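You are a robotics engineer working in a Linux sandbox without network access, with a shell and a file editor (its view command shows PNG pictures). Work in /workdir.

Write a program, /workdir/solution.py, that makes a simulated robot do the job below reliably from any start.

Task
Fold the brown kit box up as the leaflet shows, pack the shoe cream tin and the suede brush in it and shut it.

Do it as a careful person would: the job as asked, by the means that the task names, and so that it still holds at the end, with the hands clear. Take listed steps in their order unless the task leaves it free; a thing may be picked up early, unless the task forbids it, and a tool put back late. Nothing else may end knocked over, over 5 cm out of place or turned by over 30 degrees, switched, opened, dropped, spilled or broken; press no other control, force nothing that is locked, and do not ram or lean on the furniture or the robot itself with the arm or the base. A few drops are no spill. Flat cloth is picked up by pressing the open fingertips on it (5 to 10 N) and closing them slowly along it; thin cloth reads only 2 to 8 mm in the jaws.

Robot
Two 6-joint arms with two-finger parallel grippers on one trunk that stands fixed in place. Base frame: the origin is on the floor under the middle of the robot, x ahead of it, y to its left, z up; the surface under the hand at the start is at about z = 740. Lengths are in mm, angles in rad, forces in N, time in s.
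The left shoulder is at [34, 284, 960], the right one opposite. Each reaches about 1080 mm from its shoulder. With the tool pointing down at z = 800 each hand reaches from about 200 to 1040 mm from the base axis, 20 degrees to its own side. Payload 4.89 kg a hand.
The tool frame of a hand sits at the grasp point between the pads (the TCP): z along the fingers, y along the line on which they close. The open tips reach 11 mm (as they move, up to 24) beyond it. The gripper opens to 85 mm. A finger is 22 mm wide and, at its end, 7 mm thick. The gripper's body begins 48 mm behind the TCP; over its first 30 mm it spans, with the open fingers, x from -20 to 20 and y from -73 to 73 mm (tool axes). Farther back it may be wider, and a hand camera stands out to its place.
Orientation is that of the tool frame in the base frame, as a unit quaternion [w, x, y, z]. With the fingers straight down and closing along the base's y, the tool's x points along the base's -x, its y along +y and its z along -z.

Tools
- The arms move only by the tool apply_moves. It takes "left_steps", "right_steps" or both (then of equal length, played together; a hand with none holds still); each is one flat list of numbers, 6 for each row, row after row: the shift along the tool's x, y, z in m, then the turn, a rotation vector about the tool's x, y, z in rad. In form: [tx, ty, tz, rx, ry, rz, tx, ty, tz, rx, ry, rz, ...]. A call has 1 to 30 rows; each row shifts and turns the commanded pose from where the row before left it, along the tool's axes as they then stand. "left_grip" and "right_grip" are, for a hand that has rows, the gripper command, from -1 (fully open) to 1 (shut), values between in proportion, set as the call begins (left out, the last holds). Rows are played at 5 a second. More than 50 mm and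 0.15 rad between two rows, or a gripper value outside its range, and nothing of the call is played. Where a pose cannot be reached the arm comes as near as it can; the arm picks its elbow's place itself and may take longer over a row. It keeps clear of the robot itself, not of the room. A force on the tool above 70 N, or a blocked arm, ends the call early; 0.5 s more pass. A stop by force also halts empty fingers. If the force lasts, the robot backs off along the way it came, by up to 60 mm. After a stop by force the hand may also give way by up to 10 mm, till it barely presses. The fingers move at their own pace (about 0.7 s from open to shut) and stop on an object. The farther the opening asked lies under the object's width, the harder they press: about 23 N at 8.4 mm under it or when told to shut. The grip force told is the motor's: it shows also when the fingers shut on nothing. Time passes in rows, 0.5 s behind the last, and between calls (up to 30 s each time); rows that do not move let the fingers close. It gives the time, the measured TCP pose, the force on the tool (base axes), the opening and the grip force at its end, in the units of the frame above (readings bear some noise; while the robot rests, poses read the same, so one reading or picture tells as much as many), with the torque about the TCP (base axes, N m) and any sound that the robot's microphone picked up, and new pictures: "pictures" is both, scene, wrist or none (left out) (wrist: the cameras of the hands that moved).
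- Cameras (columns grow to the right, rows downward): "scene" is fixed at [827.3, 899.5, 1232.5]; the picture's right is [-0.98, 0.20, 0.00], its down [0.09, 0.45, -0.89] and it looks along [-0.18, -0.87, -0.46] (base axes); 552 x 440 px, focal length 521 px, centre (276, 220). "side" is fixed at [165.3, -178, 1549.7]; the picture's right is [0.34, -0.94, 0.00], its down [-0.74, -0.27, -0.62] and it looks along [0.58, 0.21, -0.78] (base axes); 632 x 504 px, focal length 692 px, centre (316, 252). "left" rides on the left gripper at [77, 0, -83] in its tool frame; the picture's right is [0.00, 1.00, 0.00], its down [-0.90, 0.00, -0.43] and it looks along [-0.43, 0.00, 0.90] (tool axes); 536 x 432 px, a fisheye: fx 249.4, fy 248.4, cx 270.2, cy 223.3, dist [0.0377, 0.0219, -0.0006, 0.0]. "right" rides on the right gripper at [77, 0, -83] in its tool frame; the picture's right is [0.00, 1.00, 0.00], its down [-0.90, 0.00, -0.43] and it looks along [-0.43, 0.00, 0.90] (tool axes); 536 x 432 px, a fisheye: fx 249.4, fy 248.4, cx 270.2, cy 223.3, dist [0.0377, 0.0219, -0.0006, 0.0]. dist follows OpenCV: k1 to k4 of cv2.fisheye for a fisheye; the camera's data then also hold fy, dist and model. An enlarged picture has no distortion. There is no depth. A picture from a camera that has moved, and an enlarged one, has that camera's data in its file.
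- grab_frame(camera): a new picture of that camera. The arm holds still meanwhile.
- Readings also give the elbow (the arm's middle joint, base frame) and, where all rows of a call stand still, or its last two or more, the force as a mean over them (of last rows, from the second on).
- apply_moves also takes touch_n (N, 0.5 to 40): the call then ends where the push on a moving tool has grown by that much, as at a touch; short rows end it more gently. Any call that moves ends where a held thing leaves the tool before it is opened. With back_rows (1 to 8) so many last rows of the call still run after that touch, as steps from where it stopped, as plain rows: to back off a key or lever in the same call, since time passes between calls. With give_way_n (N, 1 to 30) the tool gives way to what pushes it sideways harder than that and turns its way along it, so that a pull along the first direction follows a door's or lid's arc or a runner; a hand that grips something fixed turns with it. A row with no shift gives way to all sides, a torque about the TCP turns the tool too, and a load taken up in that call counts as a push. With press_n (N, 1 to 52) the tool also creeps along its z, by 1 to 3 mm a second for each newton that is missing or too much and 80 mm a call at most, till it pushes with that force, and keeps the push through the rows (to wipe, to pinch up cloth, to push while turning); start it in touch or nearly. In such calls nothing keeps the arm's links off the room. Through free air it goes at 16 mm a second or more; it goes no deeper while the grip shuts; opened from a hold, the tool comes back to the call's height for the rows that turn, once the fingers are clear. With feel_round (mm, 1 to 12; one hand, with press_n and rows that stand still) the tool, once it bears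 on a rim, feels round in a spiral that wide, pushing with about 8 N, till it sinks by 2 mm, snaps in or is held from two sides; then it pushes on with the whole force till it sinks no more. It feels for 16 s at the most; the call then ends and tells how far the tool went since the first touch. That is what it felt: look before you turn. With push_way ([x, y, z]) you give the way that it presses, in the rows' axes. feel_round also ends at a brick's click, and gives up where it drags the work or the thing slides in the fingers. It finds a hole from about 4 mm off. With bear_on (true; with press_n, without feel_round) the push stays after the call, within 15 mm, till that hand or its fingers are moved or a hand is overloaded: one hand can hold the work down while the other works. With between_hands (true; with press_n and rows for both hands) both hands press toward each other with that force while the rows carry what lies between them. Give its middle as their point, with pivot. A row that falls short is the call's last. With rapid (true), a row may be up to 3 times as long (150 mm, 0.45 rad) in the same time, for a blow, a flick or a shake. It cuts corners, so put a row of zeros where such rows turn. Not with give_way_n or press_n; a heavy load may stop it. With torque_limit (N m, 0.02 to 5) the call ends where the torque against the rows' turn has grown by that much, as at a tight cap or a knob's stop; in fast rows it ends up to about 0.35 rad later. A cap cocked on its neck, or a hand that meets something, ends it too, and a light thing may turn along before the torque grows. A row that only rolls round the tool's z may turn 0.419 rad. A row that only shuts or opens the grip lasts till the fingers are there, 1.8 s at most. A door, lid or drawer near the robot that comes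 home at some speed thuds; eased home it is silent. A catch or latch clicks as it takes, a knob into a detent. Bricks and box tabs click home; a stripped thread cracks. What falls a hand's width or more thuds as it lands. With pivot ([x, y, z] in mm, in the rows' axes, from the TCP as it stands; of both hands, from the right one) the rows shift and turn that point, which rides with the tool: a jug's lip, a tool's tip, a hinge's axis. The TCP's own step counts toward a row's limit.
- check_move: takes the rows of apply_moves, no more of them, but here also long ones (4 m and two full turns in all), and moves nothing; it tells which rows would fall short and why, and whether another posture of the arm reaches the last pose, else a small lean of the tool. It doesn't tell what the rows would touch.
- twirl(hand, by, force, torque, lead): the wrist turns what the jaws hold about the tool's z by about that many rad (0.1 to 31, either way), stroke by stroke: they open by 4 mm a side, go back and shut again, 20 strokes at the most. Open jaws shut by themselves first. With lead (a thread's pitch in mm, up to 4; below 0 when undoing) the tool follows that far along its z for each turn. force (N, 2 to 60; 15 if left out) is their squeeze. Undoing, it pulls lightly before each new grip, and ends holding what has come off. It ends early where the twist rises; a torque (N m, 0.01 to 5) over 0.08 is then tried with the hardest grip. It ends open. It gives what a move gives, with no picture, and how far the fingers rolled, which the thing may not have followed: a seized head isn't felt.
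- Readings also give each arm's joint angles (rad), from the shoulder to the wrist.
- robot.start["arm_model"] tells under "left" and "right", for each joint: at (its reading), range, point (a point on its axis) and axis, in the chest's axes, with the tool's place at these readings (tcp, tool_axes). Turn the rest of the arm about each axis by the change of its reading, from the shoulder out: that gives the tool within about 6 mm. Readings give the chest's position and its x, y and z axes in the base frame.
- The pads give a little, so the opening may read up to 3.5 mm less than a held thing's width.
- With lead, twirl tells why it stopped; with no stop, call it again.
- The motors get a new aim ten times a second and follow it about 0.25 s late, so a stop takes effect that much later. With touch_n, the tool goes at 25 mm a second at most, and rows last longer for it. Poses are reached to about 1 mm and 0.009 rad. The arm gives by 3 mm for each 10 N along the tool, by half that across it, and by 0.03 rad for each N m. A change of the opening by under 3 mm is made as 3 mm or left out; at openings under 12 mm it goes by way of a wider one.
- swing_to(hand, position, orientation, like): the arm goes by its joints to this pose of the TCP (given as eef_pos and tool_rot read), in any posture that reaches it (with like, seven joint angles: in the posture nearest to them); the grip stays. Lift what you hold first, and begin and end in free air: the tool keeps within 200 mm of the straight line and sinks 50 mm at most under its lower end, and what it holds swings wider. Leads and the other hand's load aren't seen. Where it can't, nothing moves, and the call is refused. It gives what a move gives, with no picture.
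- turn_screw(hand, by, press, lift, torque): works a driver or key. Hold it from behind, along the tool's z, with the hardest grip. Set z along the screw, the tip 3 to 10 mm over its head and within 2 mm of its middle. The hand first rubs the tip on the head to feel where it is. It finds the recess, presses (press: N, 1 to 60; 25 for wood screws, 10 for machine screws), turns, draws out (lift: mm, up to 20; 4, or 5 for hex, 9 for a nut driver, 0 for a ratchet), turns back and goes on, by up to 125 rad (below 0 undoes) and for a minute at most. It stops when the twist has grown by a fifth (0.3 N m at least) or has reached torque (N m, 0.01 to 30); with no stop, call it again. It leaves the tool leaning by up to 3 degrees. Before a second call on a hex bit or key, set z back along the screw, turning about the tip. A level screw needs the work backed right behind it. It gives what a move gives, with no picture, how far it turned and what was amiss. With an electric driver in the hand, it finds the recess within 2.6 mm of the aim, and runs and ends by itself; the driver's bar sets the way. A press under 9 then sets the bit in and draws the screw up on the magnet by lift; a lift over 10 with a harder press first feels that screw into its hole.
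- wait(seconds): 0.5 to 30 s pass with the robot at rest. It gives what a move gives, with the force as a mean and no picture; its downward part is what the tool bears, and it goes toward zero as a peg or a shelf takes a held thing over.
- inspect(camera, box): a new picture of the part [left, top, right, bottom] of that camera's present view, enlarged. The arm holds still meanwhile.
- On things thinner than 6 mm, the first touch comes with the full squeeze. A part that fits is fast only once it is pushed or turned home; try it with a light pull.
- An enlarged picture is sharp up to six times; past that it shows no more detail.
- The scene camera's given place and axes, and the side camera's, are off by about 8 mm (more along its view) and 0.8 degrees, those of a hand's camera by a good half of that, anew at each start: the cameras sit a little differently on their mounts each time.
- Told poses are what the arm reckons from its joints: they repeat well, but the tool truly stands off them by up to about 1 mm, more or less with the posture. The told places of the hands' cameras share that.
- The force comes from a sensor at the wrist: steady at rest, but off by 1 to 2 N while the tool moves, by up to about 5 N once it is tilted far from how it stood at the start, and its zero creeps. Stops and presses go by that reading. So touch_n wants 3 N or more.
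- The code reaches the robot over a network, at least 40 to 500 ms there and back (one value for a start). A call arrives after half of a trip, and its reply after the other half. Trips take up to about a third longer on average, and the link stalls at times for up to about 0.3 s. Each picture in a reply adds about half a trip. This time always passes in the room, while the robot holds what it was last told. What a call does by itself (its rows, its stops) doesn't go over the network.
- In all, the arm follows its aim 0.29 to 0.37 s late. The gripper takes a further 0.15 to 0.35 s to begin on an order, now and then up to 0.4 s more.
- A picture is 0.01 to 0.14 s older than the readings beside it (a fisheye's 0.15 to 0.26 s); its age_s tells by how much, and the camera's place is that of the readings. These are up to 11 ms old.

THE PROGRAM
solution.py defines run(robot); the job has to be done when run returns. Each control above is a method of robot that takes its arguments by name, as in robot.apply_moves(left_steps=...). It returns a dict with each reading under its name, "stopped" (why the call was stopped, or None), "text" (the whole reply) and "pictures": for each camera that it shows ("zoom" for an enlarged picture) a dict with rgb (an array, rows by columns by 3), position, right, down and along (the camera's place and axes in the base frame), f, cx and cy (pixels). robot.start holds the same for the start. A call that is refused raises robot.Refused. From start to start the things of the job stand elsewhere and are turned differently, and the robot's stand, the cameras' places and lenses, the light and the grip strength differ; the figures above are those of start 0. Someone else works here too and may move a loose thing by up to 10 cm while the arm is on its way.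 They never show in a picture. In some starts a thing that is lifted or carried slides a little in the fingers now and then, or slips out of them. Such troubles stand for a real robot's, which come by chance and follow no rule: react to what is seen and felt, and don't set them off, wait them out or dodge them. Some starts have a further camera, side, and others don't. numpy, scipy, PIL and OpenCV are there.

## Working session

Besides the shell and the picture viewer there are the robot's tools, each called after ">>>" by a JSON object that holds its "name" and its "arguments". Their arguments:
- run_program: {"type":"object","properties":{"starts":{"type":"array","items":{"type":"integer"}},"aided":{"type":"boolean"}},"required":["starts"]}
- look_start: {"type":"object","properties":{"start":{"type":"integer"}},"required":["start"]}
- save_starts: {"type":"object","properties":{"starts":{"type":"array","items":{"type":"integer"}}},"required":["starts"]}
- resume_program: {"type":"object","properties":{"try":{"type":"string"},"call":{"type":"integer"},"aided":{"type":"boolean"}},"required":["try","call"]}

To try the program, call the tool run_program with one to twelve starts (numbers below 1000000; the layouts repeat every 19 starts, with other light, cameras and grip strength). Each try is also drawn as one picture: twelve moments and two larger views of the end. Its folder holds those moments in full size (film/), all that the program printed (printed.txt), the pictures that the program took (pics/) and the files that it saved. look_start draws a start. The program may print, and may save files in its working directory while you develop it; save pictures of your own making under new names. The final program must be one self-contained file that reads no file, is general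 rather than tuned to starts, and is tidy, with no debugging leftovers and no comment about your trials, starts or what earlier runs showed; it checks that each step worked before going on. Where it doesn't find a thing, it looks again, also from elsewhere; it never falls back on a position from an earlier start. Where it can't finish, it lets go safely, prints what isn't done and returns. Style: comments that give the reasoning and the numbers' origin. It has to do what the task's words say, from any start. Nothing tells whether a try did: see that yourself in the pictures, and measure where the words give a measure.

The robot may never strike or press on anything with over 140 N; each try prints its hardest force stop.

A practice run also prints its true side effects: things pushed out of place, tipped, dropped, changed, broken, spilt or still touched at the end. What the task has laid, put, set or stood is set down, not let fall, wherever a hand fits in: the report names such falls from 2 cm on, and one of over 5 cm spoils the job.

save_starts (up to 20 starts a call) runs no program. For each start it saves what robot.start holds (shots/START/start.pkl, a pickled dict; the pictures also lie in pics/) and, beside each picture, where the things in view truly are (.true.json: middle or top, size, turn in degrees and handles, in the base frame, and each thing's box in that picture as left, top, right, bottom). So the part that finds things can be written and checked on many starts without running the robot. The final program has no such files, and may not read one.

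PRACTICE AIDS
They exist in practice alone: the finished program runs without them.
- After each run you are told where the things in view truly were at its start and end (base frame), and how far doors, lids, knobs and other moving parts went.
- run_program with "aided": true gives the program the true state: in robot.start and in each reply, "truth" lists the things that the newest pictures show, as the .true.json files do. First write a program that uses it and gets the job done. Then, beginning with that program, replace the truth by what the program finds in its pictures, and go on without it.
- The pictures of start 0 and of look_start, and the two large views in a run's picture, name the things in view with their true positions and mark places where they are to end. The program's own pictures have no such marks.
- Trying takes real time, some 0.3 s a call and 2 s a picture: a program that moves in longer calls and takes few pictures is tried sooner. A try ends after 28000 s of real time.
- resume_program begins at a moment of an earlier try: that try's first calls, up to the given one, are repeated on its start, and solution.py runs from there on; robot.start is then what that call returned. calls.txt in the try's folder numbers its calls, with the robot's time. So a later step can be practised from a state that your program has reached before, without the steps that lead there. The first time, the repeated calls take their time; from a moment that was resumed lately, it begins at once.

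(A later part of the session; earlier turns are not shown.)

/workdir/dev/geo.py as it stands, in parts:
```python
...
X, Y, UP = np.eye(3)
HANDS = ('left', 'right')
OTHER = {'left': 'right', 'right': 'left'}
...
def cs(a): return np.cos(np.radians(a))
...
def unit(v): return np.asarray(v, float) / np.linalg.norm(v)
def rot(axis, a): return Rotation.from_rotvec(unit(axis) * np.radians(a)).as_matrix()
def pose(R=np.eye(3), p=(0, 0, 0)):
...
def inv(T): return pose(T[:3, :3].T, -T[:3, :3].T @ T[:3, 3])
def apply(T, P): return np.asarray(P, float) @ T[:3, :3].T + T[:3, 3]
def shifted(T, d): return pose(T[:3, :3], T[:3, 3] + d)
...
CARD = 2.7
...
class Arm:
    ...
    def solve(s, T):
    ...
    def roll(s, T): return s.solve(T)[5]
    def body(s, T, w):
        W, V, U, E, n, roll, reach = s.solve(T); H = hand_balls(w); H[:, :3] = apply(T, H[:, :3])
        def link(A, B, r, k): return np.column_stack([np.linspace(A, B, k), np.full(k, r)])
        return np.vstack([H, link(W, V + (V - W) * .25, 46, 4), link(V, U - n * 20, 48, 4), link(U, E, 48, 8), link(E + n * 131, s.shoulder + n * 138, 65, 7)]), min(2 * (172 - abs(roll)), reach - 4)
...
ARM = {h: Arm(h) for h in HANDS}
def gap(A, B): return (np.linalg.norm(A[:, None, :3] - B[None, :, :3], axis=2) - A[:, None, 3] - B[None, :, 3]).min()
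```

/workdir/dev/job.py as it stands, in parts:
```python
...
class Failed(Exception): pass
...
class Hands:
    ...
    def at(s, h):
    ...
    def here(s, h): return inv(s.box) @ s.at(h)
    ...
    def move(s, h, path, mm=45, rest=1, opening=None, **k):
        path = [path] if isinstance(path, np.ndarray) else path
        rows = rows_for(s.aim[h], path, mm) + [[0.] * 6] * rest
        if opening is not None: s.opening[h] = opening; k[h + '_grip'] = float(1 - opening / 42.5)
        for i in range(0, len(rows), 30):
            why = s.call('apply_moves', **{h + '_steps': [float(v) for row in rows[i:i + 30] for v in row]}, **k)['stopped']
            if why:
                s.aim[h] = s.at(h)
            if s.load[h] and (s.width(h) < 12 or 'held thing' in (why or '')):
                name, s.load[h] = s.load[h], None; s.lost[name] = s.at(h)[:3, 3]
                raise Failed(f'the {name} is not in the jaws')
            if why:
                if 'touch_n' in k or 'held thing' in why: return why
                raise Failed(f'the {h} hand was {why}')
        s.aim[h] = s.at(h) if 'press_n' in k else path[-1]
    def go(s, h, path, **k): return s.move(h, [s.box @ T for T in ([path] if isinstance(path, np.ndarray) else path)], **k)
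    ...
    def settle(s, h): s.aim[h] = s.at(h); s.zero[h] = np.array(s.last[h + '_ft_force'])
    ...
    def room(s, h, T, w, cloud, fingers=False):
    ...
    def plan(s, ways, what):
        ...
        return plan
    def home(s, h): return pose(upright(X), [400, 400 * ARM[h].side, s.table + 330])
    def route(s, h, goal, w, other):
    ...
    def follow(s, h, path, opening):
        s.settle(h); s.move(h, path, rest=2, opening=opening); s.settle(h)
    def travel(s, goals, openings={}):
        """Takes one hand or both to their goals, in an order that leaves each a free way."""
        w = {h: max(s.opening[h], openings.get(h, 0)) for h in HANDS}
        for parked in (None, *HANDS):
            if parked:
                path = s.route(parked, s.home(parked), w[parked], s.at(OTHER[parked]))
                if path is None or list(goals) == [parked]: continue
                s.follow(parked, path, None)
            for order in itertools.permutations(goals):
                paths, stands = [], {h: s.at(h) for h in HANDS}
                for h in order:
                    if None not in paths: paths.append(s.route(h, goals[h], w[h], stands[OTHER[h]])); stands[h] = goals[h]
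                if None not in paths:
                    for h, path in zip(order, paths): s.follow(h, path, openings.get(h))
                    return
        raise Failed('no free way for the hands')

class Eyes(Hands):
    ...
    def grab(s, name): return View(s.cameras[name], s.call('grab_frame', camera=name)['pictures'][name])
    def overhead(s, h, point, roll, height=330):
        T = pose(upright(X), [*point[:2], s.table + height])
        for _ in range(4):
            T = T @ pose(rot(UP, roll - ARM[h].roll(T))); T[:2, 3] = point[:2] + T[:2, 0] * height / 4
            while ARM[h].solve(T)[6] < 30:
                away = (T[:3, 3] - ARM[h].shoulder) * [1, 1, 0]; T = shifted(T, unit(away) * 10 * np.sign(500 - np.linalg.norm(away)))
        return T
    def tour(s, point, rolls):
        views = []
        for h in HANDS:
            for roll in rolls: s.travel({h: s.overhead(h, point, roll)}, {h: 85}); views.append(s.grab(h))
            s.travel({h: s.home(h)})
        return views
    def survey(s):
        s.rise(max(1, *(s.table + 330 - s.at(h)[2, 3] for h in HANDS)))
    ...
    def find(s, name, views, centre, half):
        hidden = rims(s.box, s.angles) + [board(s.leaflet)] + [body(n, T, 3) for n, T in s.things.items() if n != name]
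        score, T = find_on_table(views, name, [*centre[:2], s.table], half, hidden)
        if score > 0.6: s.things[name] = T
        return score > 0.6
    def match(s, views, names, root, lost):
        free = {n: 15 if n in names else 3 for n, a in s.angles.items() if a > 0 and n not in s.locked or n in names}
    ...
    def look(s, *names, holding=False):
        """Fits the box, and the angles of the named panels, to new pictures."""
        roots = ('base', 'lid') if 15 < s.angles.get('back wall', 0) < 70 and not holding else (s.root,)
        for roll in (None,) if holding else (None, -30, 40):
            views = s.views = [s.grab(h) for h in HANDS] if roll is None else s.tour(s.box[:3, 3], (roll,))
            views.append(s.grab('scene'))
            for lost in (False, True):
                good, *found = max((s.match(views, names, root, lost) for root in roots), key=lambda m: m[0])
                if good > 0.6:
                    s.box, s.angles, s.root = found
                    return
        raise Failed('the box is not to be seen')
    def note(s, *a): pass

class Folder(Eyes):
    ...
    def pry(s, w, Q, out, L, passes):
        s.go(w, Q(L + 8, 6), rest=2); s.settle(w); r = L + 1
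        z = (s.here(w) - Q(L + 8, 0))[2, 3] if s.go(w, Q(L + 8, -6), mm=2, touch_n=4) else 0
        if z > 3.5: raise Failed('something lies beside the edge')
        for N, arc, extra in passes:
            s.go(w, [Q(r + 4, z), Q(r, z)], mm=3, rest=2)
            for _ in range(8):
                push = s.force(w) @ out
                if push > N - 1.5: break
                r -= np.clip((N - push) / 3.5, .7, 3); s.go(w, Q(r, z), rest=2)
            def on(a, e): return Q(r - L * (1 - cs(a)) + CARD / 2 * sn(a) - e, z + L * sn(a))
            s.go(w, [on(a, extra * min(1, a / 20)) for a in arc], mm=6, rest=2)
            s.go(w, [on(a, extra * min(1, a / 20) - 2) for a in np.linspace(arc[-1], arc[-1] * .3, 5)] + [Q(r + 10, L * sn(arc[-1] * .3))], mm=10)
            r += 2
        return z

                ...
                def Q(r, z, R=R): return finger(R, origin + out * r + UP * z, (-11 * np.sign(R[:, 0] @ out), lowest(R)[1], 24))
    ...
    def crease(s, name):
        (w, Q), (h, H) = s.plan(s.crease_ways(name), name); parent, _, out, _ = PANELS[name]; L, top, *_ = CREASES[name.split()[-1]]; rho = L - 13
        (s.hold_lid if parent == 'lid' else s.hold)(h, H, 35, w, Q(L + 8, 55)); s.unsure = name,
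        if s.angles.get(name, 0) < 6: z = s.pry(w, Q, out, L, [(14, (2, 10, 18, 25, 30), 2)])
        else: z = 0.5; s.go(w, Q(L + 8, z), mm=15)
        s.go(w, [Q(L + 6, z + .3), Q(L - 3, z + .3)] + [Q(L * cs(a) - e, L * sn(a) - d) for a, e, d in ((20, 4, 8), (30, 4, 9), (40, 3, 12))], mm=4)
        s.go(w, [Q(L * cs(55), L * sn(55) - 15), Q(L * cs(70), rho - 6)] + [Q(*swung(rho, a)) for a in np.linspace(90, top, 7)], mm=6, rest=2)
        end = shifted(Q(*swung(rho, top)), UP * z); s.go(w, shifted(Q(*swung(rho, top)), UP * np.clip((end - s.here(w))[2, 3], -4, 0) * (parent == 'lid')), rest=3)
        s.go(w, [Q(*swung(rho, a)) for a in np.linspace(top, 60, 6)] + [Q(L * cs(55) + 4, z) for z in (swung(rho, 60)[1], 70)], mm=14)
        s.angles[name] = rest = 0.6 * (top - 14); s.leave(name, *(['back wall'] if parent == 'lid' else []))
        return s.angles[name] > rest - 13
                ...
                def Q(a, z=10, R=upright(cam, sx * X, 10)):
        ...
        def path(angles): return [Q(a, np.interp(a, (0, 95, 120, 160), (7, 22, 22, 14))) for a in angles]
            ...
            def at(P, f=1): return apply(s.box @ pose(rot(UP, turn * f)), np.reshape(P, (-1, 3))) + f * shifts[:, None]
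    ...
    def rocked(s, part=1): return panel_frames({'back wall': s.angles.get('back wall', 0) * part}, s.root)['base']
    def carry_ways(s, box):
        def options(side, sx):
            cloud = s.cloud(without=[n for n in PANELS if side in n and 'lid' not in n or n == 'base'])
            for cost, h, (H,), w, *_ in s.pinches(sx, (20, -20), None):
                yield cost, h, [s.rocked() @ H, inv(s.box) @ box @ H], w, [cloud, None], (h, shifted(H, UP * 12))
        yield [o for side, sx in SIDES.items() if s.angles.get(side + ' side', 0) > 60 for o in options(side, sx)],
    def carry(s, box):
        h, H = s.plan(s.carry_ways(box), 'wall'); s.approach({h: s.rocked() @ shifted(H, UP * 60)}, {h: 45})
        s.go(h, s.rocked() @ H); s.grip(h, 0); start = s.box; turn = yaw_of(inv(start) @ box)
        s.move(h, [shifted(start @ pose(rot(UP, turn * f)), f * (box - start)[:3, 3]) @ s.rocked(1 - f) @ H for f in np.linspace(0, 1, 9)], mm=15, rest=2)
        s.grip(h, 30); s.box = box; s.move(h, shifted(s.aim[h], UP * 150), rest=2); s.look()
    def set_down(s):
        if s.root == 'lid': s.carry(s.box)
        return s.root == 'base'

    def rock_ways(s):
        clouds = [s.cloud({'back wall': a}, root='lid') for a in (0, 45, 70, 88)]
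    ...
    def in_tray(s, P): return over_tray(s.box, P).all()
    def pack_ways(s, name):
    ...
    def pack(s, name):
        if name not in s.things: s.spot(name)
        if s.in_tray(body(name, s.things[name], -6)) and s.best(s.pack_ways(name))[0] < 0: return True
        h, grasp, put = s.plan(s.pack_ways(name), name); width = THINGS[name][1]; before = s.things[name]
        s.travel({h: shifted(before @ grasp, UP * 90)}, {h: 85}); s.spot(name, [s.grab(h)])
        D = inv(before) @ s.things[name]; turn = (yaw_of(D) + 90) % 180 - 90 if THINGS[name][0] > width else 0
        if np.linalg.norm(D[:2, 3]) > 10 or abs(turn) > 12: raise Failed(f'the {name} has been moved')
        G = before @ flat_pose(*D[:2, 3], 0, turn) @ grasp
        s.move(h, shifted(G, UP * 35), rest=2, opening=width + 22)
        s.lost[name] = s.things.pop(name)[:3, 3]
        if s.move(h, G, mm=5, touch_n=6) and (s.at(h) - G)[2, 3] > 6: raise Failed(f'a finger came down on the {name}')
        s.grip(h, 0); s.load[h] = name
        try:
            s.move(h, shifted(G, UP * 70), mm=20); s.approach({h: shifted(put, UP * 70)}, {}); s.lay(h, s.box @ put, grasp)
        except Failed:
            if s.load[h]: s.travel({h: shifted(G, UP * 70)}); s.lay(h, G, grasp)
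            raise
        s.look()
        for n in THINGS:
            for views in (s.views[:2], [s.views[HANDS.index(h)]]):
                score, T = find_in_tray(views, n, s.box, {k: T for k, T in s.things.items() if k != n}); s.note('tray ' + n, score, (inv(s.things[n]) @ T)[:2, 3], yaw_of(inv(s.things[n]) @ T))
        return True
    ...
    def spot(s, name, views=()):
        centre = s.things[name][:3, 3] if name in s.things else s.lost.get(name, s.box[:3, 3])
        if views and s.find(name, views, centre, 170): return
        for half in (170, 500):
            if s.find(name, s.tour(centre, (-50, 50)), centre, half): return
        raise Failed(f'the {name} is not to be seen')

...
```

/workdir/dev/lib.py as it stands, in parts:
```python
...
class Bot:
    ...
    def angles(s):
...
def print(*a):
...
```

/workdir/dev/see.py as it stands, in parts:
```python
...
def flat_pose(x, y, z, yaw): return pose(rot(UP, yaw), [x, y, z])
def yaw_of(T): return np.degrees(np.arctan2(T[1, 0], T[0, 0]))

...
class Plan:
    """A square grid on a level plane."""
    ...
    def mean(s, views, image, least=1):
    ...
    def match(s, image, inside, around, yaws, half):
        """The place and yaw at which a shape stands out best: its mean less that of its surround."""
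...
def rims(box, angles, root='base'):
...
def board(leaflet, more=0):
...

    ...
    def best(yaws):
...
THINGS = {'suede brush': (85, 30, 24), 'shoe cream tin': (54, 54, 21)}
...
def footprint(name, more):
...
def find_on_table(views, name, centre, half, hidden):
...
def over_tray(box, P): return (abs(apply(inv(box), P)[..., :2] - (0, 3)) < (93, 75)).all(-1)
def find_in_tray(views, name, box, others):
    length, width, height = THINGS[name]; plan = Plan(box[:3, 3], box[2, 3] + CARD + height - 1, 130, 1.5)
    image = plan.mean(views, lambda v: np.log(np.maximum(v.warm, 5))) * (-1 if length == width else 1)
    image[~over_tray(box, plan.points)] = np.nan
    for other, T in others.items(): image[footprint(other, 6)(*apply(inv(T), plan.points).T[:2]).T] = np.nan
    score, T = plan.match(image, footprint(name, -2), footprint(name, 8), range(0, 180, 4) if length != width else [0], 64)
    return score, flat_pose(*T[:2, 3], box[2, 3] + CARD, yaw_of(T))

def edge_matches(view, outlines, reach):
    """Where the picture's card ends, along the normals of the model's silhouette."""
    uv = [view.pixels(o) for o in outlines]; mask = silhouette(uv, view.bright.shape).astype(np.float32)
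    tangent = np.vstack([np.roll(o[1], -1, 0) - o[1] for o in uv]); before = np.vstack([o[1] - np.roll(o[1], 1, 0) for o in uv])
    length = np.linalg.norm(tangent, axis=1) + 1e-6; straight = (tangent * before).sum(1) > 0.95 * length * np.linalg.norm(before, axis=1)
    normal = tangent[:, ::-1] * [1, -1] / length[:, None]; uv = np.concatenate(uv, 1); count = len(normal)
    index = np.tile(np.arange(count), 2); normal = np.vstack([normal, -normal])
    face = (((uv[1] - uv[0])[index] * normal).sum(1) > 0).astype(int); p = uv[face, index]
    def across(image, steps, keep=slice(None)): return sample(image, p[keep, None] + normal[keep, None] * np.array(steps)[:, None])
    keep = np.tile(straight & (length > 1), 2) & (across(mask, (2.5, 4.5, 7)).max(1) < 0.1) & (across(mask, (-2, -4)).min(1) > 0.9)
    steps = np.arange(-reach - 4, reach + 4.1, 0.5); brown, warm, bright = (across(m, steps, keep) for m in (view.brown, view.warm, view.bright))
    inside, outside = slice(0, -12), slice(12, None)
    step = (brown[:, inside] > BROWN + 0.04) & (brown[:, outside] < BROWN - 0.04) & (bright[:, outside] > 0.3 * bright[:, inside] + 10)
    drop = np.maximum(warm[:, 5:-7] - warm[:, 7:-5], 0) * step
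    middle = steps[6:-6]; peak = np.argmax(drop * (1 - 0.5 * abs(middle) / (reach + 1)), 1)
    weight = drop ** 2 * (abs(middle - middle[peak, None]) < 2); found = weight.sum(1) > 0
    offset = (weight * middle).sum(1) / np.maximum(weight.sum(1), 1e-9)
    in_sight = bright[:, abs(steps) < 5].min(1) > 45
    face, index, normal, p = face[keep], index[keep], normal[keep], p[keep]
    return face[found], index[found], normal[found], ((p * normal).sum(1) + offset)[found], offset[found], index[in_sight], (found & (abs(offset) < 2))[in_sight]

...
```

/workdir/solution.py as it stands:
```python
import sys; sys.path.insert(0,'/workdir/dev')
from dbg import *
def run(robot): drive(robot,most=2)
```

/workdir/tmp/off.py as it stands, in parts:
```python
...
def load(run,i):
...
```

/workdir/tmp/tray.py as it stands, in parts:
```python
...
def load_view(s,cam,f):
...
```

```bash
cd /workdir/tmp; cat > tray3.py <<'E'
from tray import *
def find(views,name,box,others,f,inside,around,pitch=1.5):
    length, width, height = THINGS[name]; plan = Plan(box[:3, 3], box[2, 3] + CARD + height - 1, 130, pitch)
    image = plan.mean(views, f)
    image[~over_tray(box, plan.points)] = np.nan
    for other, T in others.items(): image[footprint(other, 6)(*apply(inv(T), plan.points).T[:2]).T] = np.nan
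    score, T = plan.match(image, inside, around, [0], 64)
    return score, flat_pose(*T[:2, 3], box[2, 3] + CARD, yaw_of(T))
def rgb(v): return cv2.GaussianBlur(v.lens['rgb'].astype(np.float32),(0,0),.7)+5
n='shoe cream tin'
def hue(v): c=np.log(rgb(v)); return c[...,0]+c[...,2]-2*c[...,1]
def ring(a,b): return lambda u,v:(np.hypot(u,v)>a)&(np.hypot(u,v)<b)
F={'4':(lambda v:4*hue(v)-np.log(rgb(v)[...,1]),footprint(n,-2),footprint(n,8)),
   '8':(lambda v:8*hue(v)-np.log(rgb(v)[...,1]),footprint(n,-2),footprint(n,8)),
   'r22':(lambda v:np.log(np.maximum(v.warm,5)),ring(21,23.5),ring(18,26.5),1),
   'r23':(lambda v:np.log(np.maximum(v.warm,5)),ring(22,24.5),ring(19,27),1),
   'r21':(lambda v:np.log(np.maximum(v.warm,5)),ring(20,22.5),ring(17,25.5),1)}
for k in (0,1,3,4,12,13,14,15,16,17):
    run=f'050_start{k}'; line=f'{k:2d}'
    for step in (14,15):
        s=load(run,step); h=min(HANDS,key=lambda h:np.linalg.norm(apply(inv(s.box),s.aim[h][:3,3])-[0,0,180]))
        fs=glob.glob(f'/workdir/runs/{run}/pics/*_{h}.json'); p=apply(s.aim[h],[77,0,-83])
        f=min(fs,key=lambda f:np.linalg.norm(np.array(json.load(open(f))['position'])-p)); v=load_view(s,h,f)
        for name,fn in F.items():
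            sc,T=find([v],n,s.box,{k:T for k,T in s.things.items() if k!=n},*fn); line+=f' {name} {sc:.2f}'+(f'/{np.linalg.norm((T-s.things[n])[:2,3]):.0f}' if step==15 else '')
        line+=' |'
    print(line)
E
python3 tray3.py
```

```text
 0 4 0.20 8 0.23 r22 0.04 r23 0.04 r21 0.03 | 4 0.51/3 8 0.97/5 r22 0.29/2 r23 0.18/3 r21 0.24/2 |
 1 4 0.21 8 0.22 r22 0.06 r23 0.05 r21 0.05 | 4 0.56/3 8 0.83/3 r22 0.29/2 r23 0.18/2 r21 0.23/2 |
 3 4 0.20 8 0.16 r22 0.03 r23 0.04 r21 0.04 | 4 0.51/5 8 0.70/6 r22 0.28/1 r23 0.19/1 r21 0.21/1 |
 4 4 0.20 8 0.24 r22 0.04 r23 0.04 r21 0.04 | 4 0.53/4 8 0.74/5 r22 0.26/0 r23 0.16/0 r21 0.20/0 |
12 4 0.27 8 0.24 r22 0.06 r23 0.05 r21 0.06 | 4 0.53/5 8 0.74/5 r22 0.27/2 r23 0.17/2 r21 0.21/2 |
13 4 0.18 8 0.16 r22 0.07 r23 0.07 r21 0.07 | 4 0.53/4 8 0.79/7 r22 0.31/2 r23 0.20/2 r21 0.23/2 |
14 4 0.16 8 0.19 r22 0.03 r23 0.03 r21 0.03 | 4 0.55/5 8 0.81/5 r22 0.28/1 r23 0.18/0 r21 0.21/1 |
15 4 0.21 8 0.18 r22 0.04 r23 0.03 r21 0.04 | 4 0.57/6 8 0.84/5 r22 0.29/1 r23 0.18/1 r21 0.22/1 |
16 4 0.15 8 0.17 r22 0.05 r23 0.04 r21 0.04 | 4 0.52/3 8 0.78/3 r22 0.29/3 r23 0.20/3 r21 0.21/3 |
17 4 0.15 8 0.15 r22 0.03 r23 0.03 r21 0.03 | 4 0.63/5 8 0.99/5 r22 0.28/1 r23 0.17/1 r21 0.23/1 |
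```

```bash
cd /workdir; python3 - <<'E'
import re
def sub(path, pairs):
    t=open(path).read()
    for a,b in pairs:
        assert t.count(a)==1,(a,t.count(a)); t=t.replace(a,b)
    open(path,'w').write(t)
sub('dev/geo.py',[("""    def body(s, T, w):""","""    def within_reach(s, T, margin):
        for _ in range(200):
            wrist, *_, reach = s.solve(T)
            if reach > margin: break
            away = (wrist - s.shoulder) * [1, 1, 0]; T = shifted(T, unit(away) * 3 * np.sign(500 - np.linalg.norm(away)))
        return T
    def body(s, T, w):""")])
t=open('dev/see.py').read(); i=t.index('def find_in_tray'); j=t.index('def edge_matches')
t=t[:i]+'''def find_in_tray(view, name, box, others):
    length, width, height = THINGS[name]; plan = Plan(box[:3, 3], box[2, 3] + CARD + height - 1, 130, 1)
    image = plan.mean([view], lambda v: np.log(np.maximum(v.warm, 5))); image[~over_tray(box, plan.points)] = np.nan
    for other, T in others.items(): image[footprint(other, 6)(*apply(inv(T), plan.points).T[:2]).T] = np.nan
    def ring(inner, outer): return lambda u, v: abs(np.hypot(u, v) - (inner + outer) / 2) < (outer - inner) / 2
    if length == width: (score, T), usual = plan.match(image, ring(21, 23.5), ring(18, 26.5), [0], 30), 0.28
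    else: (score, T), usual = plan.match(image, footprint(name, -2), footprint(name, 8), range(0, 180, 4), 60), 0.6
    return score / usual, flat_pose(*T[:2, 3], box[2, 3] + CARD, yaw_of(T))

'''+t[j:]
open('dev/see.py','w').write(t)
sub('dev/job.py',[
("""        s.settle(h); s.move(h, path, rest=2, opening=opening); s.settle(h)
""","""        s.settle(h); s.move(h, path, rest=2, opening=opening); s.settle(h)
        if np.linalg.norm((s.at(h) - path[-1])[:3, 3]) > 10: raise Failed(f'the {h} hand fell short')
"""),
("""        w = {h: max(s.opening[h], openings.get(h, 0)) for h in HANDS}
""","""        w = {h: max(s.opening[h], openings.get(h, 0)) for h in HANDS}; goals = {h: ARM[h].within_reach(T, 5) for h, T in goals.items()}
"""),
("""            T = T @ pose(rot(UP, roll - ARM[h].roll(T))); T[:2, 3] = point[:2] + T[:2, 0] * height / 4
            while ARM[h].solve(T)[6] < 30:
                away = (T[:3, 3] - ARM[h].shoulder) * [1, 1, 0]; T = shifted(T, unit(away) * 10 * np.sign(500 - np.linalg.norm(away)))
""","""            T = T @ pose(rot(UP, roll - ARM[h].roll(T))); T[:2, 3] = point[:2] + T[:2, 0] * height / 4; T = ARM[h].within_reach(T, 30)
"""),
("""    def overhead(s, h, point, roll, height=330):""","""    def overhead(s, h, point, roll, height):"""),
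("""    def tour(s, point, rolls):
        views = []
        for h in HANDS:
            for roll in rolls: s.travel({h: s.overhead(h, point, roll)}, {h: 85}); views.append(s.grab(h))
            s.travel({h: s.home(h)})
        return views
""","""    def tour(s, point, rolls, height=330):
        views, cloud = [], s.cloud() if s.box is not None else None
        for h in HANDS:
            parked = ARM[OTHER[h]].body(s.home(OTHER[h]), 85)[0]
            for roll in rolls:
                for T in (s.overhead(h, point, roll * part, height) for part in (1, 0.7, 0.4)):
                    balls, margins = s.room(h, T, 85, cloud, True)
                    if min(*margins, gap(balls, parked)) > 10: s.travel({h: T}, {h: 85}); views.append(s.grab(h)); break
            s.travel({h: s.home(h)})
        return views
"""),
("""        hidden = rims(s.box, s.angles) + [board(s.leaflet)] + [body(n, T, 3) for n, T in s.things.items() if n != name]
        score, T = find_on_table(views, name, [*centre[:2], s.table], half, hidden)
        if score > 0.6: s.things[name] = T
        return score > 0.6
""","""        others = {n: T for n, T in s.things.items() if n != name}
        hidden = rims(s.box, s.angles) + [board(s.leaflet)] + [body(n, T, 3) for n, T in others.items()]
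        found = [find_on_table(views, name, [*centre[:2], s.table], half, hidden)]
        if s.locked:
            above = [v for v in views if unit(v.told[:3, 3] - s.box[:3, 3])[2] > cs(35)]
            inside = sorted((find_in_tray(v, name, s.box, others) for v in above), key=lambda f: -f[0])[:1]
            found = inside + found if over_tray(s.box, centre) else found + inside
        s.note('find ' + name, [f[0] for f in found])
        for score, T in found:
            if score > 0.6: s.things[name] = T; return True
        return False
"""),
("""        s.go(w, Q(L + 8, 6), rest=2); s.settle(w); r = L + 1
        z = (s.here(w) - Q(L + 8, 0))[2, 3] if s.go(w, Q(L + 8, -6), mm=2, touch_n=4) else 0
        if z > 3.5: raise Failed('something lies beside the edge')
""","""        z = -5
        for r in (L + 8, L + 3):
            s.go(w, Q(r, 6), rest=2); s.settle(w)
            if s.go(w, Q(r, -8), mm=2, touch_n=4): z = (s.here(w) - Q(r, 0))[2, 3]; break
        if z > 3.5: raise Failed('something lies beside the edge')
        r = L + 1
"""),
("""        if s.angles.get(name, 0) < 6: z = s.pry(w, Q, out, L, [(14, (2, 10, 18, 25, 30), 2)])""","""        if s.angles.get(name, 0) < 6: z = max(-2, s.pry(w, Q, out, L, [(14, (2, 10, 18, 25, 30), 2)]))"""),
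("""[s.rocked() @ H, inv(s.box) @ box @ H], w, [cloud, None]""","""[s.rocked() @ shifted(H, UP * 72), s.rocked() @ H, inv(s.box) @ box @ H], w, [None, cloud, None]"""),
("""        if s.in_tray(body(name, s.things[name], -6)) and s.best(s.pack_ways(name))[0] < 0: return True
""","""        if s.stowed(name) or s.in_tray(body(name, s.things[name], -6)) and s.best(s.pack_ways(name))[0] < 0: return True
"""),
("""        s.look()
        for n in THINGS:
            for views in (s.views[:2], [s.views[HANDS.index(h)]]):
                score, T = find_in_tray(views, n, s.box, {k: T for k, T in s.things.items() if k != n}); s.note('tray ' + n, score, (inv(s.things[n]) @ T)[:2, 3], yaw_of(inv(s.things[n]) @ T))
        return True
""","""        s.look(); s.lost[name] = s.things.pop(name)[:3, 3]; s.spot(name, s.views)
        return s.stowed(name)
    def stowed(s, name): return (abs(apply(inv(s.box), body(name, s.things[name]))[..., :2] - (0, 5)) < (85, 67)).all()
"""),
("""        for half in (170, 500):
            if s.find(name, s.tour(centre, (-50, 50)), centre, half): return
""","""        for point, height, half in ((centre, 330, 170), (s.box[:3, 3], 200, 170), (centre, 400, 500)):
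            if s.find(name, s.tour(point, (-50, 50), height), centre, half): return
"""),
("""            s.aim[h] = s.at(h)
            if s.width(h) > s.opening[h] + 1.5""","""            s.aim[h] = s.at(h)
            if s.load[h]: s.load[h] = None; s.move(h, shifted(s.aim[h], UP * (s.table + 15 - s.aim[h][2, 3])), mm=5, touch_n=4)
            if s.width(h) > s.opening[h] + 1.5"""),
("""            views = s.views = [s.grab(h) for h in HANDS] if roll is None else s.tour(s.box[:3, 3], (roll,))
            views.append(s.grab('scene'))
""","""            s.views = [s.grab(h) for h in HANDS] if roll is None else s.tour(s.box[:3, 3], (roll,))
            views = s.views + [s.grab('scene')]
"""),
])
E
cd tmp; cat > tray4.py <<'E'
from tray import *
# scores of both things in every hand picture taken from above the tray between steps 12 and 15
for k in (0,1,3,4,12,13,14,15,16,17):
    run=f'050_start{k}'; log=open(f'/workdir/runs/{run}/log.txt').read(); line=f'{k:2d}'
    for step in (13,14,15):
        s=load(run,step); line+=' |'
        for h in HANDS:
            fs=glob.glob(f'/workdir/runs/{run}/pics/*_{h}.json'); p=apply(s.aim[h],[77,0,-83])
            f=min(fs,key=lambda f:np.linalg.norm(np.array(json.load(open(f))['position'])-p)); v=load_view(s,h,f)
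            if np.linalg.norm(v.told[:3,3]-p)>2: continue
            a=np.degrees(np.arccos(unit(v.told[:3,3]-s.box[:3,3])[2]))
            if a>45: continue
            line+=f' {a:.0f}deg'
            for n in THINGS: line+=f' {find_in_tray(v,n,s.box,{k:T for k,T in s.things.items() if k!=n})[0]:.2f}'
            line+=f' (tab {find_on_table([v],"suede brush",s.box[:3,3],170,rims(s.box,s.angles)+[board(s.leaflet)]+[body("shoe cream tin",s.things["shoe cream tin"],3)])[0]:.2f})' if step==14 else ''
    print(line)
E
python3 tray4.py
```

```text
 0 | 22deg 0.24 0.09 | 18deg 1.00 0.16 (tab 0.00) | 8deg 0.92 1.03
 1 | 22deg 0.30 0.08 | 36deg 0.36 0.26 (tab 0.05) 19deg 1.00 0.21 (tab -0.00) | 36deg 0.53 0.55 8deg 1.06 1.04
 3 | 22deg 0.29 0.08 | 19deg 1.07 0.12 (tab 0.00) | 44deg 0.63 0.27 9deg 1.18 1.01
 4 | 22deg 0.21 0.09 | 19deg 0.97 0.15 (tab -0.00) | 9deg 0.99 0.94
12 | 22deg 1.30 0.45 | 22deg 1.31 0.50 (tab 0.00) | 38deg 0.87 0.25
13 | 26deg 0.72 0.56 | 19deg 1.20 0.26 (tab 0.00) | 43deg 0.76 0.37 9deg 1.12 1.11
14 | 22deg 0.28 0.07 28deg 0.11 0.11 | 19deg 1.05 0.10 (tab 0.00) | 8deg 0.97 0.98
15 | 38deg 1.16 0.83 | 19deg 1.13 0.13 (tab 0.00) | 38deg 0.74 0.50
16 | 22deg 0.31 0.11 | 18deg 1.30 0.17 (tab 0.00) | 9deg 0.95 1.02
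17 | 41deg 1.34 0.68 22deg 0.29 0.09 | 19deg 1.03 0.11 (tab 0.00) | 41deg 1.07 0.48 8deg 0.93 1.01
```

```bash
cd /workdir/tmp; cat > tray4.py <<'E'
from tray import *
for k in (0,1,3,4,12,13,14,15,16,17):
    run=f'050_start{k}'; log=open(f'/workdir/runs/{run}/log.txt').read(); line=f'{k:2d}'
    for step in (13,14,15):
        s=load(run,step); line+=' |'; n=int(re.search(rf'== {step} .* @(\d+)',log).group(1))
        for h in HANDS:
            fs=sorted(glob.glob(f'/workdir/runs/{run}/pics/*_{h}.json')); p=apply(s.aim[h],[77,0,-83])
            fs=[f for f in fs if np.linalg.norm(np.array(json.load(open(f))['position'])-p)<2]
            if not fs: continue
            f=min(fs,key=lambda f:abs(int(f.split('/')[-1][:3])-n*1.07)); v=load_view(s,h,f)
            a=np.degrees(np.arccos(unit(v.told[:3,3]-s.box[:3,3])[2]))
            if a>45: continue
            line+=f' {a:.0f}d#{f.split("/")[-1][:3]}/{n}'
            for m in THINGS: line+=f' {find_in_tray(v,m,s.box,{k:T for k,T in s.things.items() if k!=m})[0]:.2f}'
    if k in(1,12,13,15,17): print(line)
E
python3 tray4.py; grep -c . ../runs/050_start12/calls.txt; grep END ../runs/050_start12/log.txt; ls ../runs/050_start12/pics | grep png | tail -24 | tr '\n' ' '
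```

```text
 1 | 22d#342/306 0.30 0.08 | 36d#378/349 0.36 0.26 19d#386/349 1.00 0.21 | 36d#423/393 0.53 0.55 8d#431/393 1.06 1.04
12 | 22d#342/313 0.24 0.08 | 22d#352/330 1.31 0.50 | 38d#370/348 0.77 0.48
13 | 26d#338/308 0.72 0.56 | 19d#356/327 1.20 0.26 | 43d#371/348 0.76 0.37 9d#379/348 1.12 1.11
15 | 38d#346/322 1.16 0.83 | 19d#375/343 1.13 0.13 | 38d#390/364 0.74 0.50
17 | 41d#343/320 1.34 0.68 22d#352/320 0.29 0.09 | 19d#372/340 1.03 0.11 | 41d#387/361 1.07 0.48 8d#395/361 0.93 1.01
378
END 378 t=878 BW=89 FW=89 IW=90 LBE=90 LFE=90 LW=92 LID=90 FLAP=90 RBE=90 RFE=90 RW=90 WT=90
336_scene.png 342_left.png 343_right.png 344_scene.png 346_right.png 352_left.png 353_right.png 354_scene.png 359_left.png 360_right.png 361_scene.png 363_right.png 370_left.png 371_right.png 372_scene.png 377_left.png 378_right.png 379_scene.png 383_left.png 384_right.png 385_scene.png 408_left.png 409_right.png 410_scene.png 
```

```bash
cd /workdir; python3 - <<'E'
def sub(path, pairs):
    t=open(path).read()
    for a,b in pairs:
        assert t.count(a)==1,(a,t.count(a)); t=t.replace(a,b)
    open(path,'w').write(t)
sub('dev/see.py',[("image[~over_tray(box, plan.points)] = np.nan\n","""image[~over_tray(box, plan.points)] = np.nan
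    grey = plan.mean([view], lambda v: v.brown) < 0.1; image[cv2.dilate(grey.astype(np.uint8), np.ones((7, 7))) > 0] = np.nan
""")])
sub('dev/job.py',[("s.look(); s.lost[name] = s.things.pop(name)[:3, 3]; s.spot(name, s.views)","s.lost[name] = s.things.pop(name)[:3, 3]; s.spot(name, [s.grab(h)])"),
("> cs(35)]","> cs(30)]"),
("""            s.views = [s.grab(h) for h in HANDS] if roll is None else s.tour(s.box[:3, 3], (roll,))
            views = s.views + [s.grab('scene')]
""","""            views = [s.grab(h) for h in HANDS] if roll is None else s.tour(s.box[:3, 3], (roll,))
            views.append(s.grab('scene'))
""")])
E
cd tmp; sed -i 's/if k in(1,12,13,15,17): print/print/' tray4.py; python3 tray4.py | sed 's/#[0-9/]*//g'
```

```text
 0 | 22d 0.24 0.09 | 18d 1.00 0.16 | 8d 0.92 1.03
 1 | 22d 0.30 0.08 | 36d 0.36 0.26 19d 1.00 0.21 | 36d 0.31 0.24 8d 1.06 1.04
 3 | 22d 0.29 0.08 | 19d 1.07 0.12 | 44d 0.56 0.27 9d 1.18 1.01
 4 | 22d 0.21 0.09 | 19d 0.97 0.15 | 9d 0.99 0.94
12 | 22d 0.24 0.08 | 22d 0.75 0.28 | 38d 0.49 0.22
13 | 26d 0.27 0.13 | 19d 1.20 0.26 | 43d 0.54 0.20 9d 1.12 1.11
14 | 22d 0.28 0.07 28d 0.11 0.11 | 19d 1.05 0.10 | 8d 0.97 0.98
15 | 38d 0.38 0.24 | 19d 1.13 0.13 | 38d 0.44 0.22
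16 | 22d 0.31 0.11 | 18d 1.30 0.17 | 9d 0.95 1.02
17 | 41d 0.33 0.39 22d 0.29 0.09 | 19d 1.03 0.11 | 41d 0.70 0.25 8d 0.93 1.01
```

```bash
cd /workdir; sed -i 's/most=2/most=5/' solution.py; cp dev/job.py bak/job_051.py; cp dev/see.py bak/see_051.py; cd tmp; python3 - <<'E'
from off import *
s=load('050_start17',12); print(s.best(s.carry_ways(s.box))[0])
s=load('050_start18',0)
s.grab=lambda h:h
print(s.tour(np.array([480,155.,740]),(-110,0,110)))
E
```

```text
22
follow left 19 [([686, 401, 1067], 11, 198), ([661, 363, 1067], -4, 217), ([636, 324, 1067], -18, 233), ([610, 285, 1068], -32, 247), ([585, 247, 1068], -46, 257), ([560, 208, 1069], -60, 265), ([535, 170, 1069], -75, 270), ([510, 131, 1069], -89, 271), ([484, 92, 1070], -103, 270), ([472, 73, 1070], -110, 268), ([472, 73, 1070], -110, 268)]
follow left 17 [([472, 73, 1070], -110, 268), ([462, 87, 1070], -95, 281), ([453, 101, 1070], -81, 293), ([443, 115, 1070], -66, 305), ([434, 129, 1070], -51, 299), ([425, 143, 1070], -37, 288), ([415, 157, 1070], -22, 276), ([406, 172, 1070], -7, 265), ([401, 179, 1070], 0, 260), ([401, 179, 1070], 0, 260)]
follow left 17 [([401, 179, 1070], 0, 260), ([416, 185, 1070], 15, 266), ([432, 192, 1070], 29, 273), ([448, 199, 1070], 44, 280), ([463, 205, 1070], 59, 287), ([479, 212, 1070], 73, 295), ([494, 218, 1070], 88, 303), ([510, 225, 1070], 103, 305), ([518, 228, 1070], 110, 301), ([518, 228, 1070], 110, 301)]
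follow left 39 [([518, 228, 1070], 110, 301), ([502, 252, 1070], 73, 299), ([486, 275, 1070], 37, 282), ([470, 298, 1070], 0, 266), ([454, 321, 1070], -36, 252), ([438, 344, 1070], -73, 239), ([422, 368, 1070], -109, 226), ([406, 391, 1070], -146, 215), ([400, 400, 1070], -160, 211)]
follow right 22 [([534, -169, 1023], 13, 298), ([536, -128, 1030], -5, 275), ([539, -86, 1037], -24, 250), ([541, -44, 1044], -42, 224), ([543, -2, 1051], -61, 196), ([545, 40, 1058], -79, 166), ([547, 82, 1065], -98, 135), ([549, 110, 1070], -110, 114), ([549, 110, 1070], -110, 114)]
follow right 17 [([549, 110, 1070], -110, 114), ([532, 108, 1070], -95, 125), ([514, 107, 1070], -81, 136), ([497, 105, 1070], -66, 147), ([480, 104, 1070], -51, 157), ([463, 102, 1070], -37, 168), ([446, 101, 1070], -22, 177), ([428, 99, 1070], -7, 187), ([420, 99, 1070], 0, 192), ([420, 99, 1070], 0, 192)]
follow right 17 [([420, 99, 1070], 0, 192), ([422, 116, 1070], 15, 178), ([425, 133, 1070], 29, 165), ([428, 150, 1070], 44, 151), ([430, 167, 1070], 59, 138), ([433, 184, 1070], 73, 124), ([436, 201, 1070], 88, 110), ([438, 218, 1070], 103, 95), ([440, 227, 1070], 110, 88), ([440, 227, 1070], 110, 88)]
follow right 23 [([440, 227, 1070], 110, 88), ([434, 137, 1070], 117, 158), ([428, 48, 1070], 124, 222), ([423, -42, 1070], 132, 279), ([417, -131, 1070], 139, 289), ([411, -221, 1070], 146, 250), ([406, -310, 1070], 153, 224), ([400, -400, 1070], 160, 211), ([400, -400, 1070], 160, 211)]
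['left', 'left', 'left', 'right', 'right', 'right']
```

```bash
cd /workdir; sed -i 's/def home(s, h): return pose(upright(X)/def home(s, h): return pose(upright(-X)/' dev/job.py; grep -n "def home" dev/job.py
```

```text
115:    def home(s, h): return pose(upright(-X), [400, 400 * ARM[h].side, s.table + 330])
```

>>> {"name": "run_program", "arguments": {"starts": [21,24,25,26,27,28,30,37,29,36], "aided": true}}

```text
start 21: the program ran to its end; ended at 756 s after 350 calls; force stops 0; side effects: none; picture: runs/051_start21/film.png
truly, at the start (base frame, mm): brown kit box middle [599.0, 46.0, 741.0], turned -42.0 degrees; shoe cream tin middle [423.0, -133.0, 750.0], turned -153.0 degrees; brown kit box inside top [600.0, 47.0, 743.0], turned -42.0 degrees; suede brush middle [574.0, -201.0, 752.0], turned -119.0 degrees; brown kit box left lid wing middle [658.0, 279.0, 741.0], turned to 0.0 degrees (shut 90.0, open 0.0); brown kit box lid middle [739.0, 202.0, 741.0], turned to 0.0 degrees (shut 90.0, open 0.0); brown kit box lid flap middle [804.0, 274.0, 741.0], turned to 0.0 degrees (shut 90.0, open 0.0); brown kit box left back ear middle [579.0, 207.0, 741.0], turned to 0.0 degrees (shut 90.0, open 0.0); leaflet middle [830.0, -258.0, 873.0], turned -149.0 degrees; brown kit box back wall middle [670.0, 126.0, 741.0], turned to -0.0 degrees (shut 90.0, open 0.0); brown kit box right lid wing middle [824.0, 129.0, 741.0], turned to 0.0 degrees (shut 90.0, open 0.0); brown kit box left side middle [508.0, 128.0, 741.0], turned to 0.0 degrees (shut 90.0, open 0.0); brown kit box right back ear middle [761.0, 44.0, 741.0], turned to 0.0 degrees (shut 90.0, open 0.0); brown kit box right front ear middle [618.0, -115.0, 741.0],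 turned to -0.0 degrees (shut 90.0, open 0.0); brown kit box right side middle [690.0, -36.0, 741.0], turned to 0.0 degrees (shut 90.0, open 0.0); brown kit box left front ear middle [436.0, 48.0, 741.0], turned to -0.0 degrees (shut 90.0, open 0.0)
truly, at the end (base frame, mm): brown kit box middle [589.0, 40.0, 741.0], turned -43.0 degrees; shoe cream tin middle [559.0, 67.0, 753.0], turned -50.0 degrees; brown kit box inside top [591.0, 42.0, 743.0], turned -43.0 degrees; suede brush middle [623.0, 10.0, 755.0], turned -133.0 degrees; brown kit box wall top middle [536.0, -17.0, 792.0], turned to 90.6 degrees (shut 90.0, open 0.0); brown kit box lid flap middle [542.0, -11.0, 774.0], turned to 87.9 degrees (shut 90.0, open 0.0); brown kit box front wall middle [534.0, -20.0, 767.0], turned to 89.4 degrees (shut 90.0, open 0.0); brown kit box inner wall middle [539.0, -15.0, 767.0], turned to 88.6 degrees (shut 90.0, open 0.0); brown kit box left front ear middle [487.0, 28.0, 767.0], turned to 89.6 degrees (shut 90.0, open 0.0); brown kit box right front ear middle [586.0, -63.0, 767.0], turned to 89.6 degrees (shut 90.0, open 0.0); brown kit box lid middle [594.0, 46.0, 794.0], turned to 91.6 degrees (shut 90.0, open 0.0); brown kit box back wall middle [645.0, 101.0, 767.0], turned to 87.4 degrees (shut 90.0, open 0.0); brown kit box left back ear middle [593.0, 144.0, 767.0], turned to 89.5 degrees (shut 90.0, open 0.0); brown kit box right back ear middle [693.0, 52.0, 767.0], turned to 89.4 degrees (shut 90.0, open 0.0); brown kit box left lid wing middle [525.0, 105.0, 774.0], turned to 92.4 degrees (shut 90.0, open 0.0); brown kit box right lid wing middle [659.0, -19.0, 774.0], turned to 91.2 degrees (shut 90.0, open 0.0)
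truly, parts that move: brown kit box left lid wing turns from 90 (shut) to 0 (open) degrees: 0 at the start, 0 to 169.6 on the way, 92.4 at the end; brown kit box lid turns from 90 (shut) to 0 (open) degrees: 0 at the start, -0.8 to 91.6 on the way, 91.6 at the end; brown kit box lid flap turns from 90 (shut) to 0 (open) degrees: 0 at the start, 0 to 122.2 on the way, 87.9 at the end; brown kit box left back ear turns from 90 (shut) to 0 (open) degrees: 0 at the start, -18.4 to 165.2 on the way, 89.5 at the end; brown kit box back wall turns from 90 (shut) to 0 (open) degrees: -0 at the start, -0 to 90.5 on the way, 87.4 at the end; brown kit box right lid wing turns from 90 (shut) to 0 (open) degrees: 0 at the start, 0 to 167.2 on the way, 91.2 at the end; brown kit box left side turns from 90 (shut) to 0 (open) degrees: 0 at the start, 0 to 143 on the way, 90.4 at the end; brown kit box right back ear turns from 90 (shut) to 0 (open) degrees: 0 at the start, -17.3 to 160.9 on the way, 89.4 at the end

start 24: the program ran to its end; ended at 883 s after 370 calls; force stops 0; side effects: none; picture: runs/051_start24/film.png
truly, at the start (base frame, mm): brown kit box middle [700.0, 132.0, 741.0], turned -28.0 degrees; shoe cream tin middle [481.0, -33.0, 750.0], turned -144.0 degrees; brown kit box inside top [701.0, 134.0, 743.0], turned -28.0 degrees; suede brush middle [620.0, -144.0, 752.0], turned -79.0 degrees; brown kit box left back ear middle [643.0, 284.0, 741.0], turned to 0.0 degrees (shut 90.0, open 0.0); brown kit box left lid wing middle [702.0, 372.0, 741.0], turned to 0.0 degrees (shut 90.0, open 0.0); brown kit box back wall middle [751.0, 227.0, 741.0], turned to -0.0 degrees (shut 90.0, open 0.0); brown kit box lid middle [799.0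, 317.0, 741.0], turned to -0.0 degrees (shut 90.0, open 0.0); brown kit box left side middle [592.0, 190.0, 741.0], turned to 0.0 degrees (shut 90.0, open 0.0); brown kit box inner wall middle [623.0, -13.0, 741.0], turned to -0.0 degrees (shut 90.0, open 0.0); brown kit box wall top middle [636.0, 12.0, 741.0], turned to -0.0 degrees (shut 90.0, open 0.0); brown kit box lid flap middle [845.0, 403.0, 741.0], turned to 0.0 degrees (shut 90.0, open 0.0); brown kit box right front ear middle [757.0, -20.0, 741.0], turned to -0.0 degrees (shut 90.0, open 0.0); brown kit box front wall middle [650.0, 38.0, 741.0], turned to -0.0 degrees (shut 90.0, open 0.0); brown kit box right lid wing middle [899.0, 267.0, 741.0], turned to 0.0 degrees (shut 90.0, open 0.0); brown kit box right back ear middle [858.0, 169.0, 741.0], turned to 0.0 degrees (shut 90.0, open 0.0)
truly, at the end (base frame, mm): brown kit box middle [691.0, 8.0, 741.0], turned 1.0 degrees; shoe cream tin middle [653.0, 9.0, 753.0], turned 7.0 degrees; brown kit box inside top [691.0, 10.0, 743.0], turned 1.0 degrees; suede brush middle [738.0, 9.0, 755.0], turned -90.0 degrees; brown kit box wall top middle [692.0, -70.0, 793.0], turned to 89.5 degrees (shut 90.0, open 0.0); brown kit box lid flap middle [692.0, -62.0, 783.0], turned to 90.3 degrees (shut 90.0, open 0.0); brown kit box front wall middle [692.0, -73.0, 767.0], turned to 89.4 degrees (shut 90.0, open 0.0); brown kit box inner wall middle [692.0, -66.0, 767.0], turned to 89.7 degrees (shut 90.0, open 0.0); brown kit box lid middle [691.0, 16.0, 799.0], turned to 88.3 degrees (shut 90.0, open 0.0); brown kit box right front ear middle [760.0, -69.0, 767.0], turned to 89.6 degrees (shut 90.0, open 0.0); brown kit box left front ear middle [625.0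, -71.0, 766.0], turned to 89.6 degrees (shut 90.0, open 0.0); brown kit box back wall middle [690.0, 91.0, 767.0], turned to 87.2 degrees (shut 90.0, open 0.0); brown kit box right back ear middle [759.0, 88.0, 767.0], turned to 89.4 degrees (shut 90.0, open 0.0); brown kit box left back ear middle [623.0, 86.0, 766.0], turned to 89.5 degrees (shut 90.0, open 0.0); brown kit box left lid wing middle [599.0, 10.0, 779.0], turned to 90.7 degrees (shut 90.0, open 0.0); brown kit box right lid wing middle [783.0, 12.0, 779.0], turned to 90.1 degrees (shut 90.0, open 0.0)
truly, parts that move: brown kit box left back ear turns from 90 (shut) to 0 (open) degrees: 0 at the start, -16.6 to 162.6 on the way, 89.5 at the end; brown kit box left lid wing turns from 90 (shut) to 0 (open) degrees: 0 at the start, 0 to 165.1 on the way, 90.7 at the end; brown kit box back wall turns from 90 (shut) to 0 (open) degrees: -0 at the start, -0.2 to 90.5 on the way, 87.2 at the end; brown kit box lid turns from 90 (shut) to 0 (open) degrees: -0 at the start, -0.5 to 88.3 on the way, 88.3 at the end; brown kit box left side turns from 90 (shut) to 0 (open) degrees: 0 at the start, 0 to 142.3 on the way, 91 at the end; brown kit box inner wall turns from 90 (shut) to 0 (open) degrees: -0 at the start, -0 to 108.9 on the way, 89.7 at the end; brown kit box wall top turns from 90 (shut) to 0 (open) degrees: -0 at the start, -0 to 98.1 on the way, 89.5 at the end; brown kit box lid flap turns from 90 (shut) to 0 (open) degrees: 0 at the start, 0 to 120.4 on the way, 90.3 at the end

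start 25: the program ran to its end; ended at 940 s after 425 calls; force stops 0; side effects: none; picture: runs/051_start25/film.png
truly, at the start (base frame, mm): brown kit box middle [620.0, 88.0, 741.0], turned -55.0 degrees; shoe cream tin middle [395.0, -33.0, 750.0], turned -147.0 degrees; brown kit box inside top [622.0, 89.0, 743.0], turned -55.0 degrees; suede brush middle [420.0, -164.0, 752.0], turned -61.0 degrees; leaflet middle [843.0, -138.0, 873.0], turned -138.0 degrees; brown kit box left back ear middle [638.0, 250.0, 741.0], turned to 0.0 degrees (shut 90.0, open 0.0); brown kit box left lid wing middle [730.0, 302.0, 741.0], turned to 0.0 degrees (shut 90.0, open 0.0); brown kit box right front ear middle [603.0, -73.0, 741.0], turned to -0.0 degrees (shut 90.0, open 0.0); brown kit box back wall middle [708.0, 150.0, 741.0], turned to -0.0 degrees (shut 90.0, open 0.0); brown kit box lid middle [792.0, 209.0, 741.0], turned to 0.0 degrees (shut 90.0, open 0.0); brown kit box left side middle [550.0, 188.0, 741.0], turned to 0.0 degrees (shut 90.0, open 0.0); brown kit box right side middle [691.0, -12.0, 741.0], turned to 0.0 degrees (shut 90.0, open 0.0); brown kit box lid flap middle [872.0, 265.0, 741.0], turned to 0.0 degrees (shut 90.0, open 0.0); brown kit box right lid wing middle [859.0, 119.0, 741.0], turned to 0.0 degrees (shut 90.0, open 0.0); brown kit box wall top middle [509.0, 10.0, 741.0], turned to -0.0 degrees (shut 90.0, open 0.0); brown kit box front wall middle [533.0, 27.0, 741.0], turned to -0.0 degrees (shut 90.0, open 0.0)
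truly, at the end (base frame, mm): brown kit box middle [554.0, 47.0, 741.0], turned -44.0 degrees; shoe cream tin middle [527.0, 72.0, 753.0], turned -41.0 degrees; brown kit box inside top [555.0, 48.0, 743.0], turned -44.0 degrees; suede brush middle [588.0, 15.0, 755.0], turned -134.0 degrees; brown kit box wall top middle [499.0, -10.0, 793.0], turned to 88.8 degrees (shut 90.0, open 0.0); brown kit box lid flap middle [505.0, -4.0, 780.0], turned to 89.5 degrees (shut 90.0, open 0.0); brown kit box front wall middle [497.0, -12.0, 767.0], turned to 89.4 degrees (shut 90.0, open 0.0); brown kit box inner wall middle [502.0, -7.0, 768.0], turned to 90.4 degrees (shut 90.0, open 0.0); brown kit box lid middle [559.0, 52.0, 797.0], turned to 89.4 degrees (shut 90.0, open 0.0); brown kit box right front ear middle [548.0, -57.0, 767.0], turned to 89.6 degrees (shut 90.0, open 0.0); brown kit box left front ear middle [451.0, 37.0, 767.0], turned to 89.6 degrees (shut 90.0, open 0.0); brown kit box back wall middle [611.0, 106.0, 767.0], turned to 87.3 degrees (shut 90.0, open 0.0); brown kit box right back ear middle [657.0, 56.0, 767.0], turned to 89.4 degrees (shut 90.0, open 0.0); brown kit box left back ear middle [559.0, 150.0, 767.0], turned to 89.5 degrees (shut 90.0, open 0.0); brown kit box left lid wing middle [490.0, 113.0, 777.0], turned to 89.9 degrees (shut 90.0, open 0.0); brown kit box right lid wing middle [622.0, -15.0, 777.0], turned to 88.5 degrees (shut 90.0, open 0.0)
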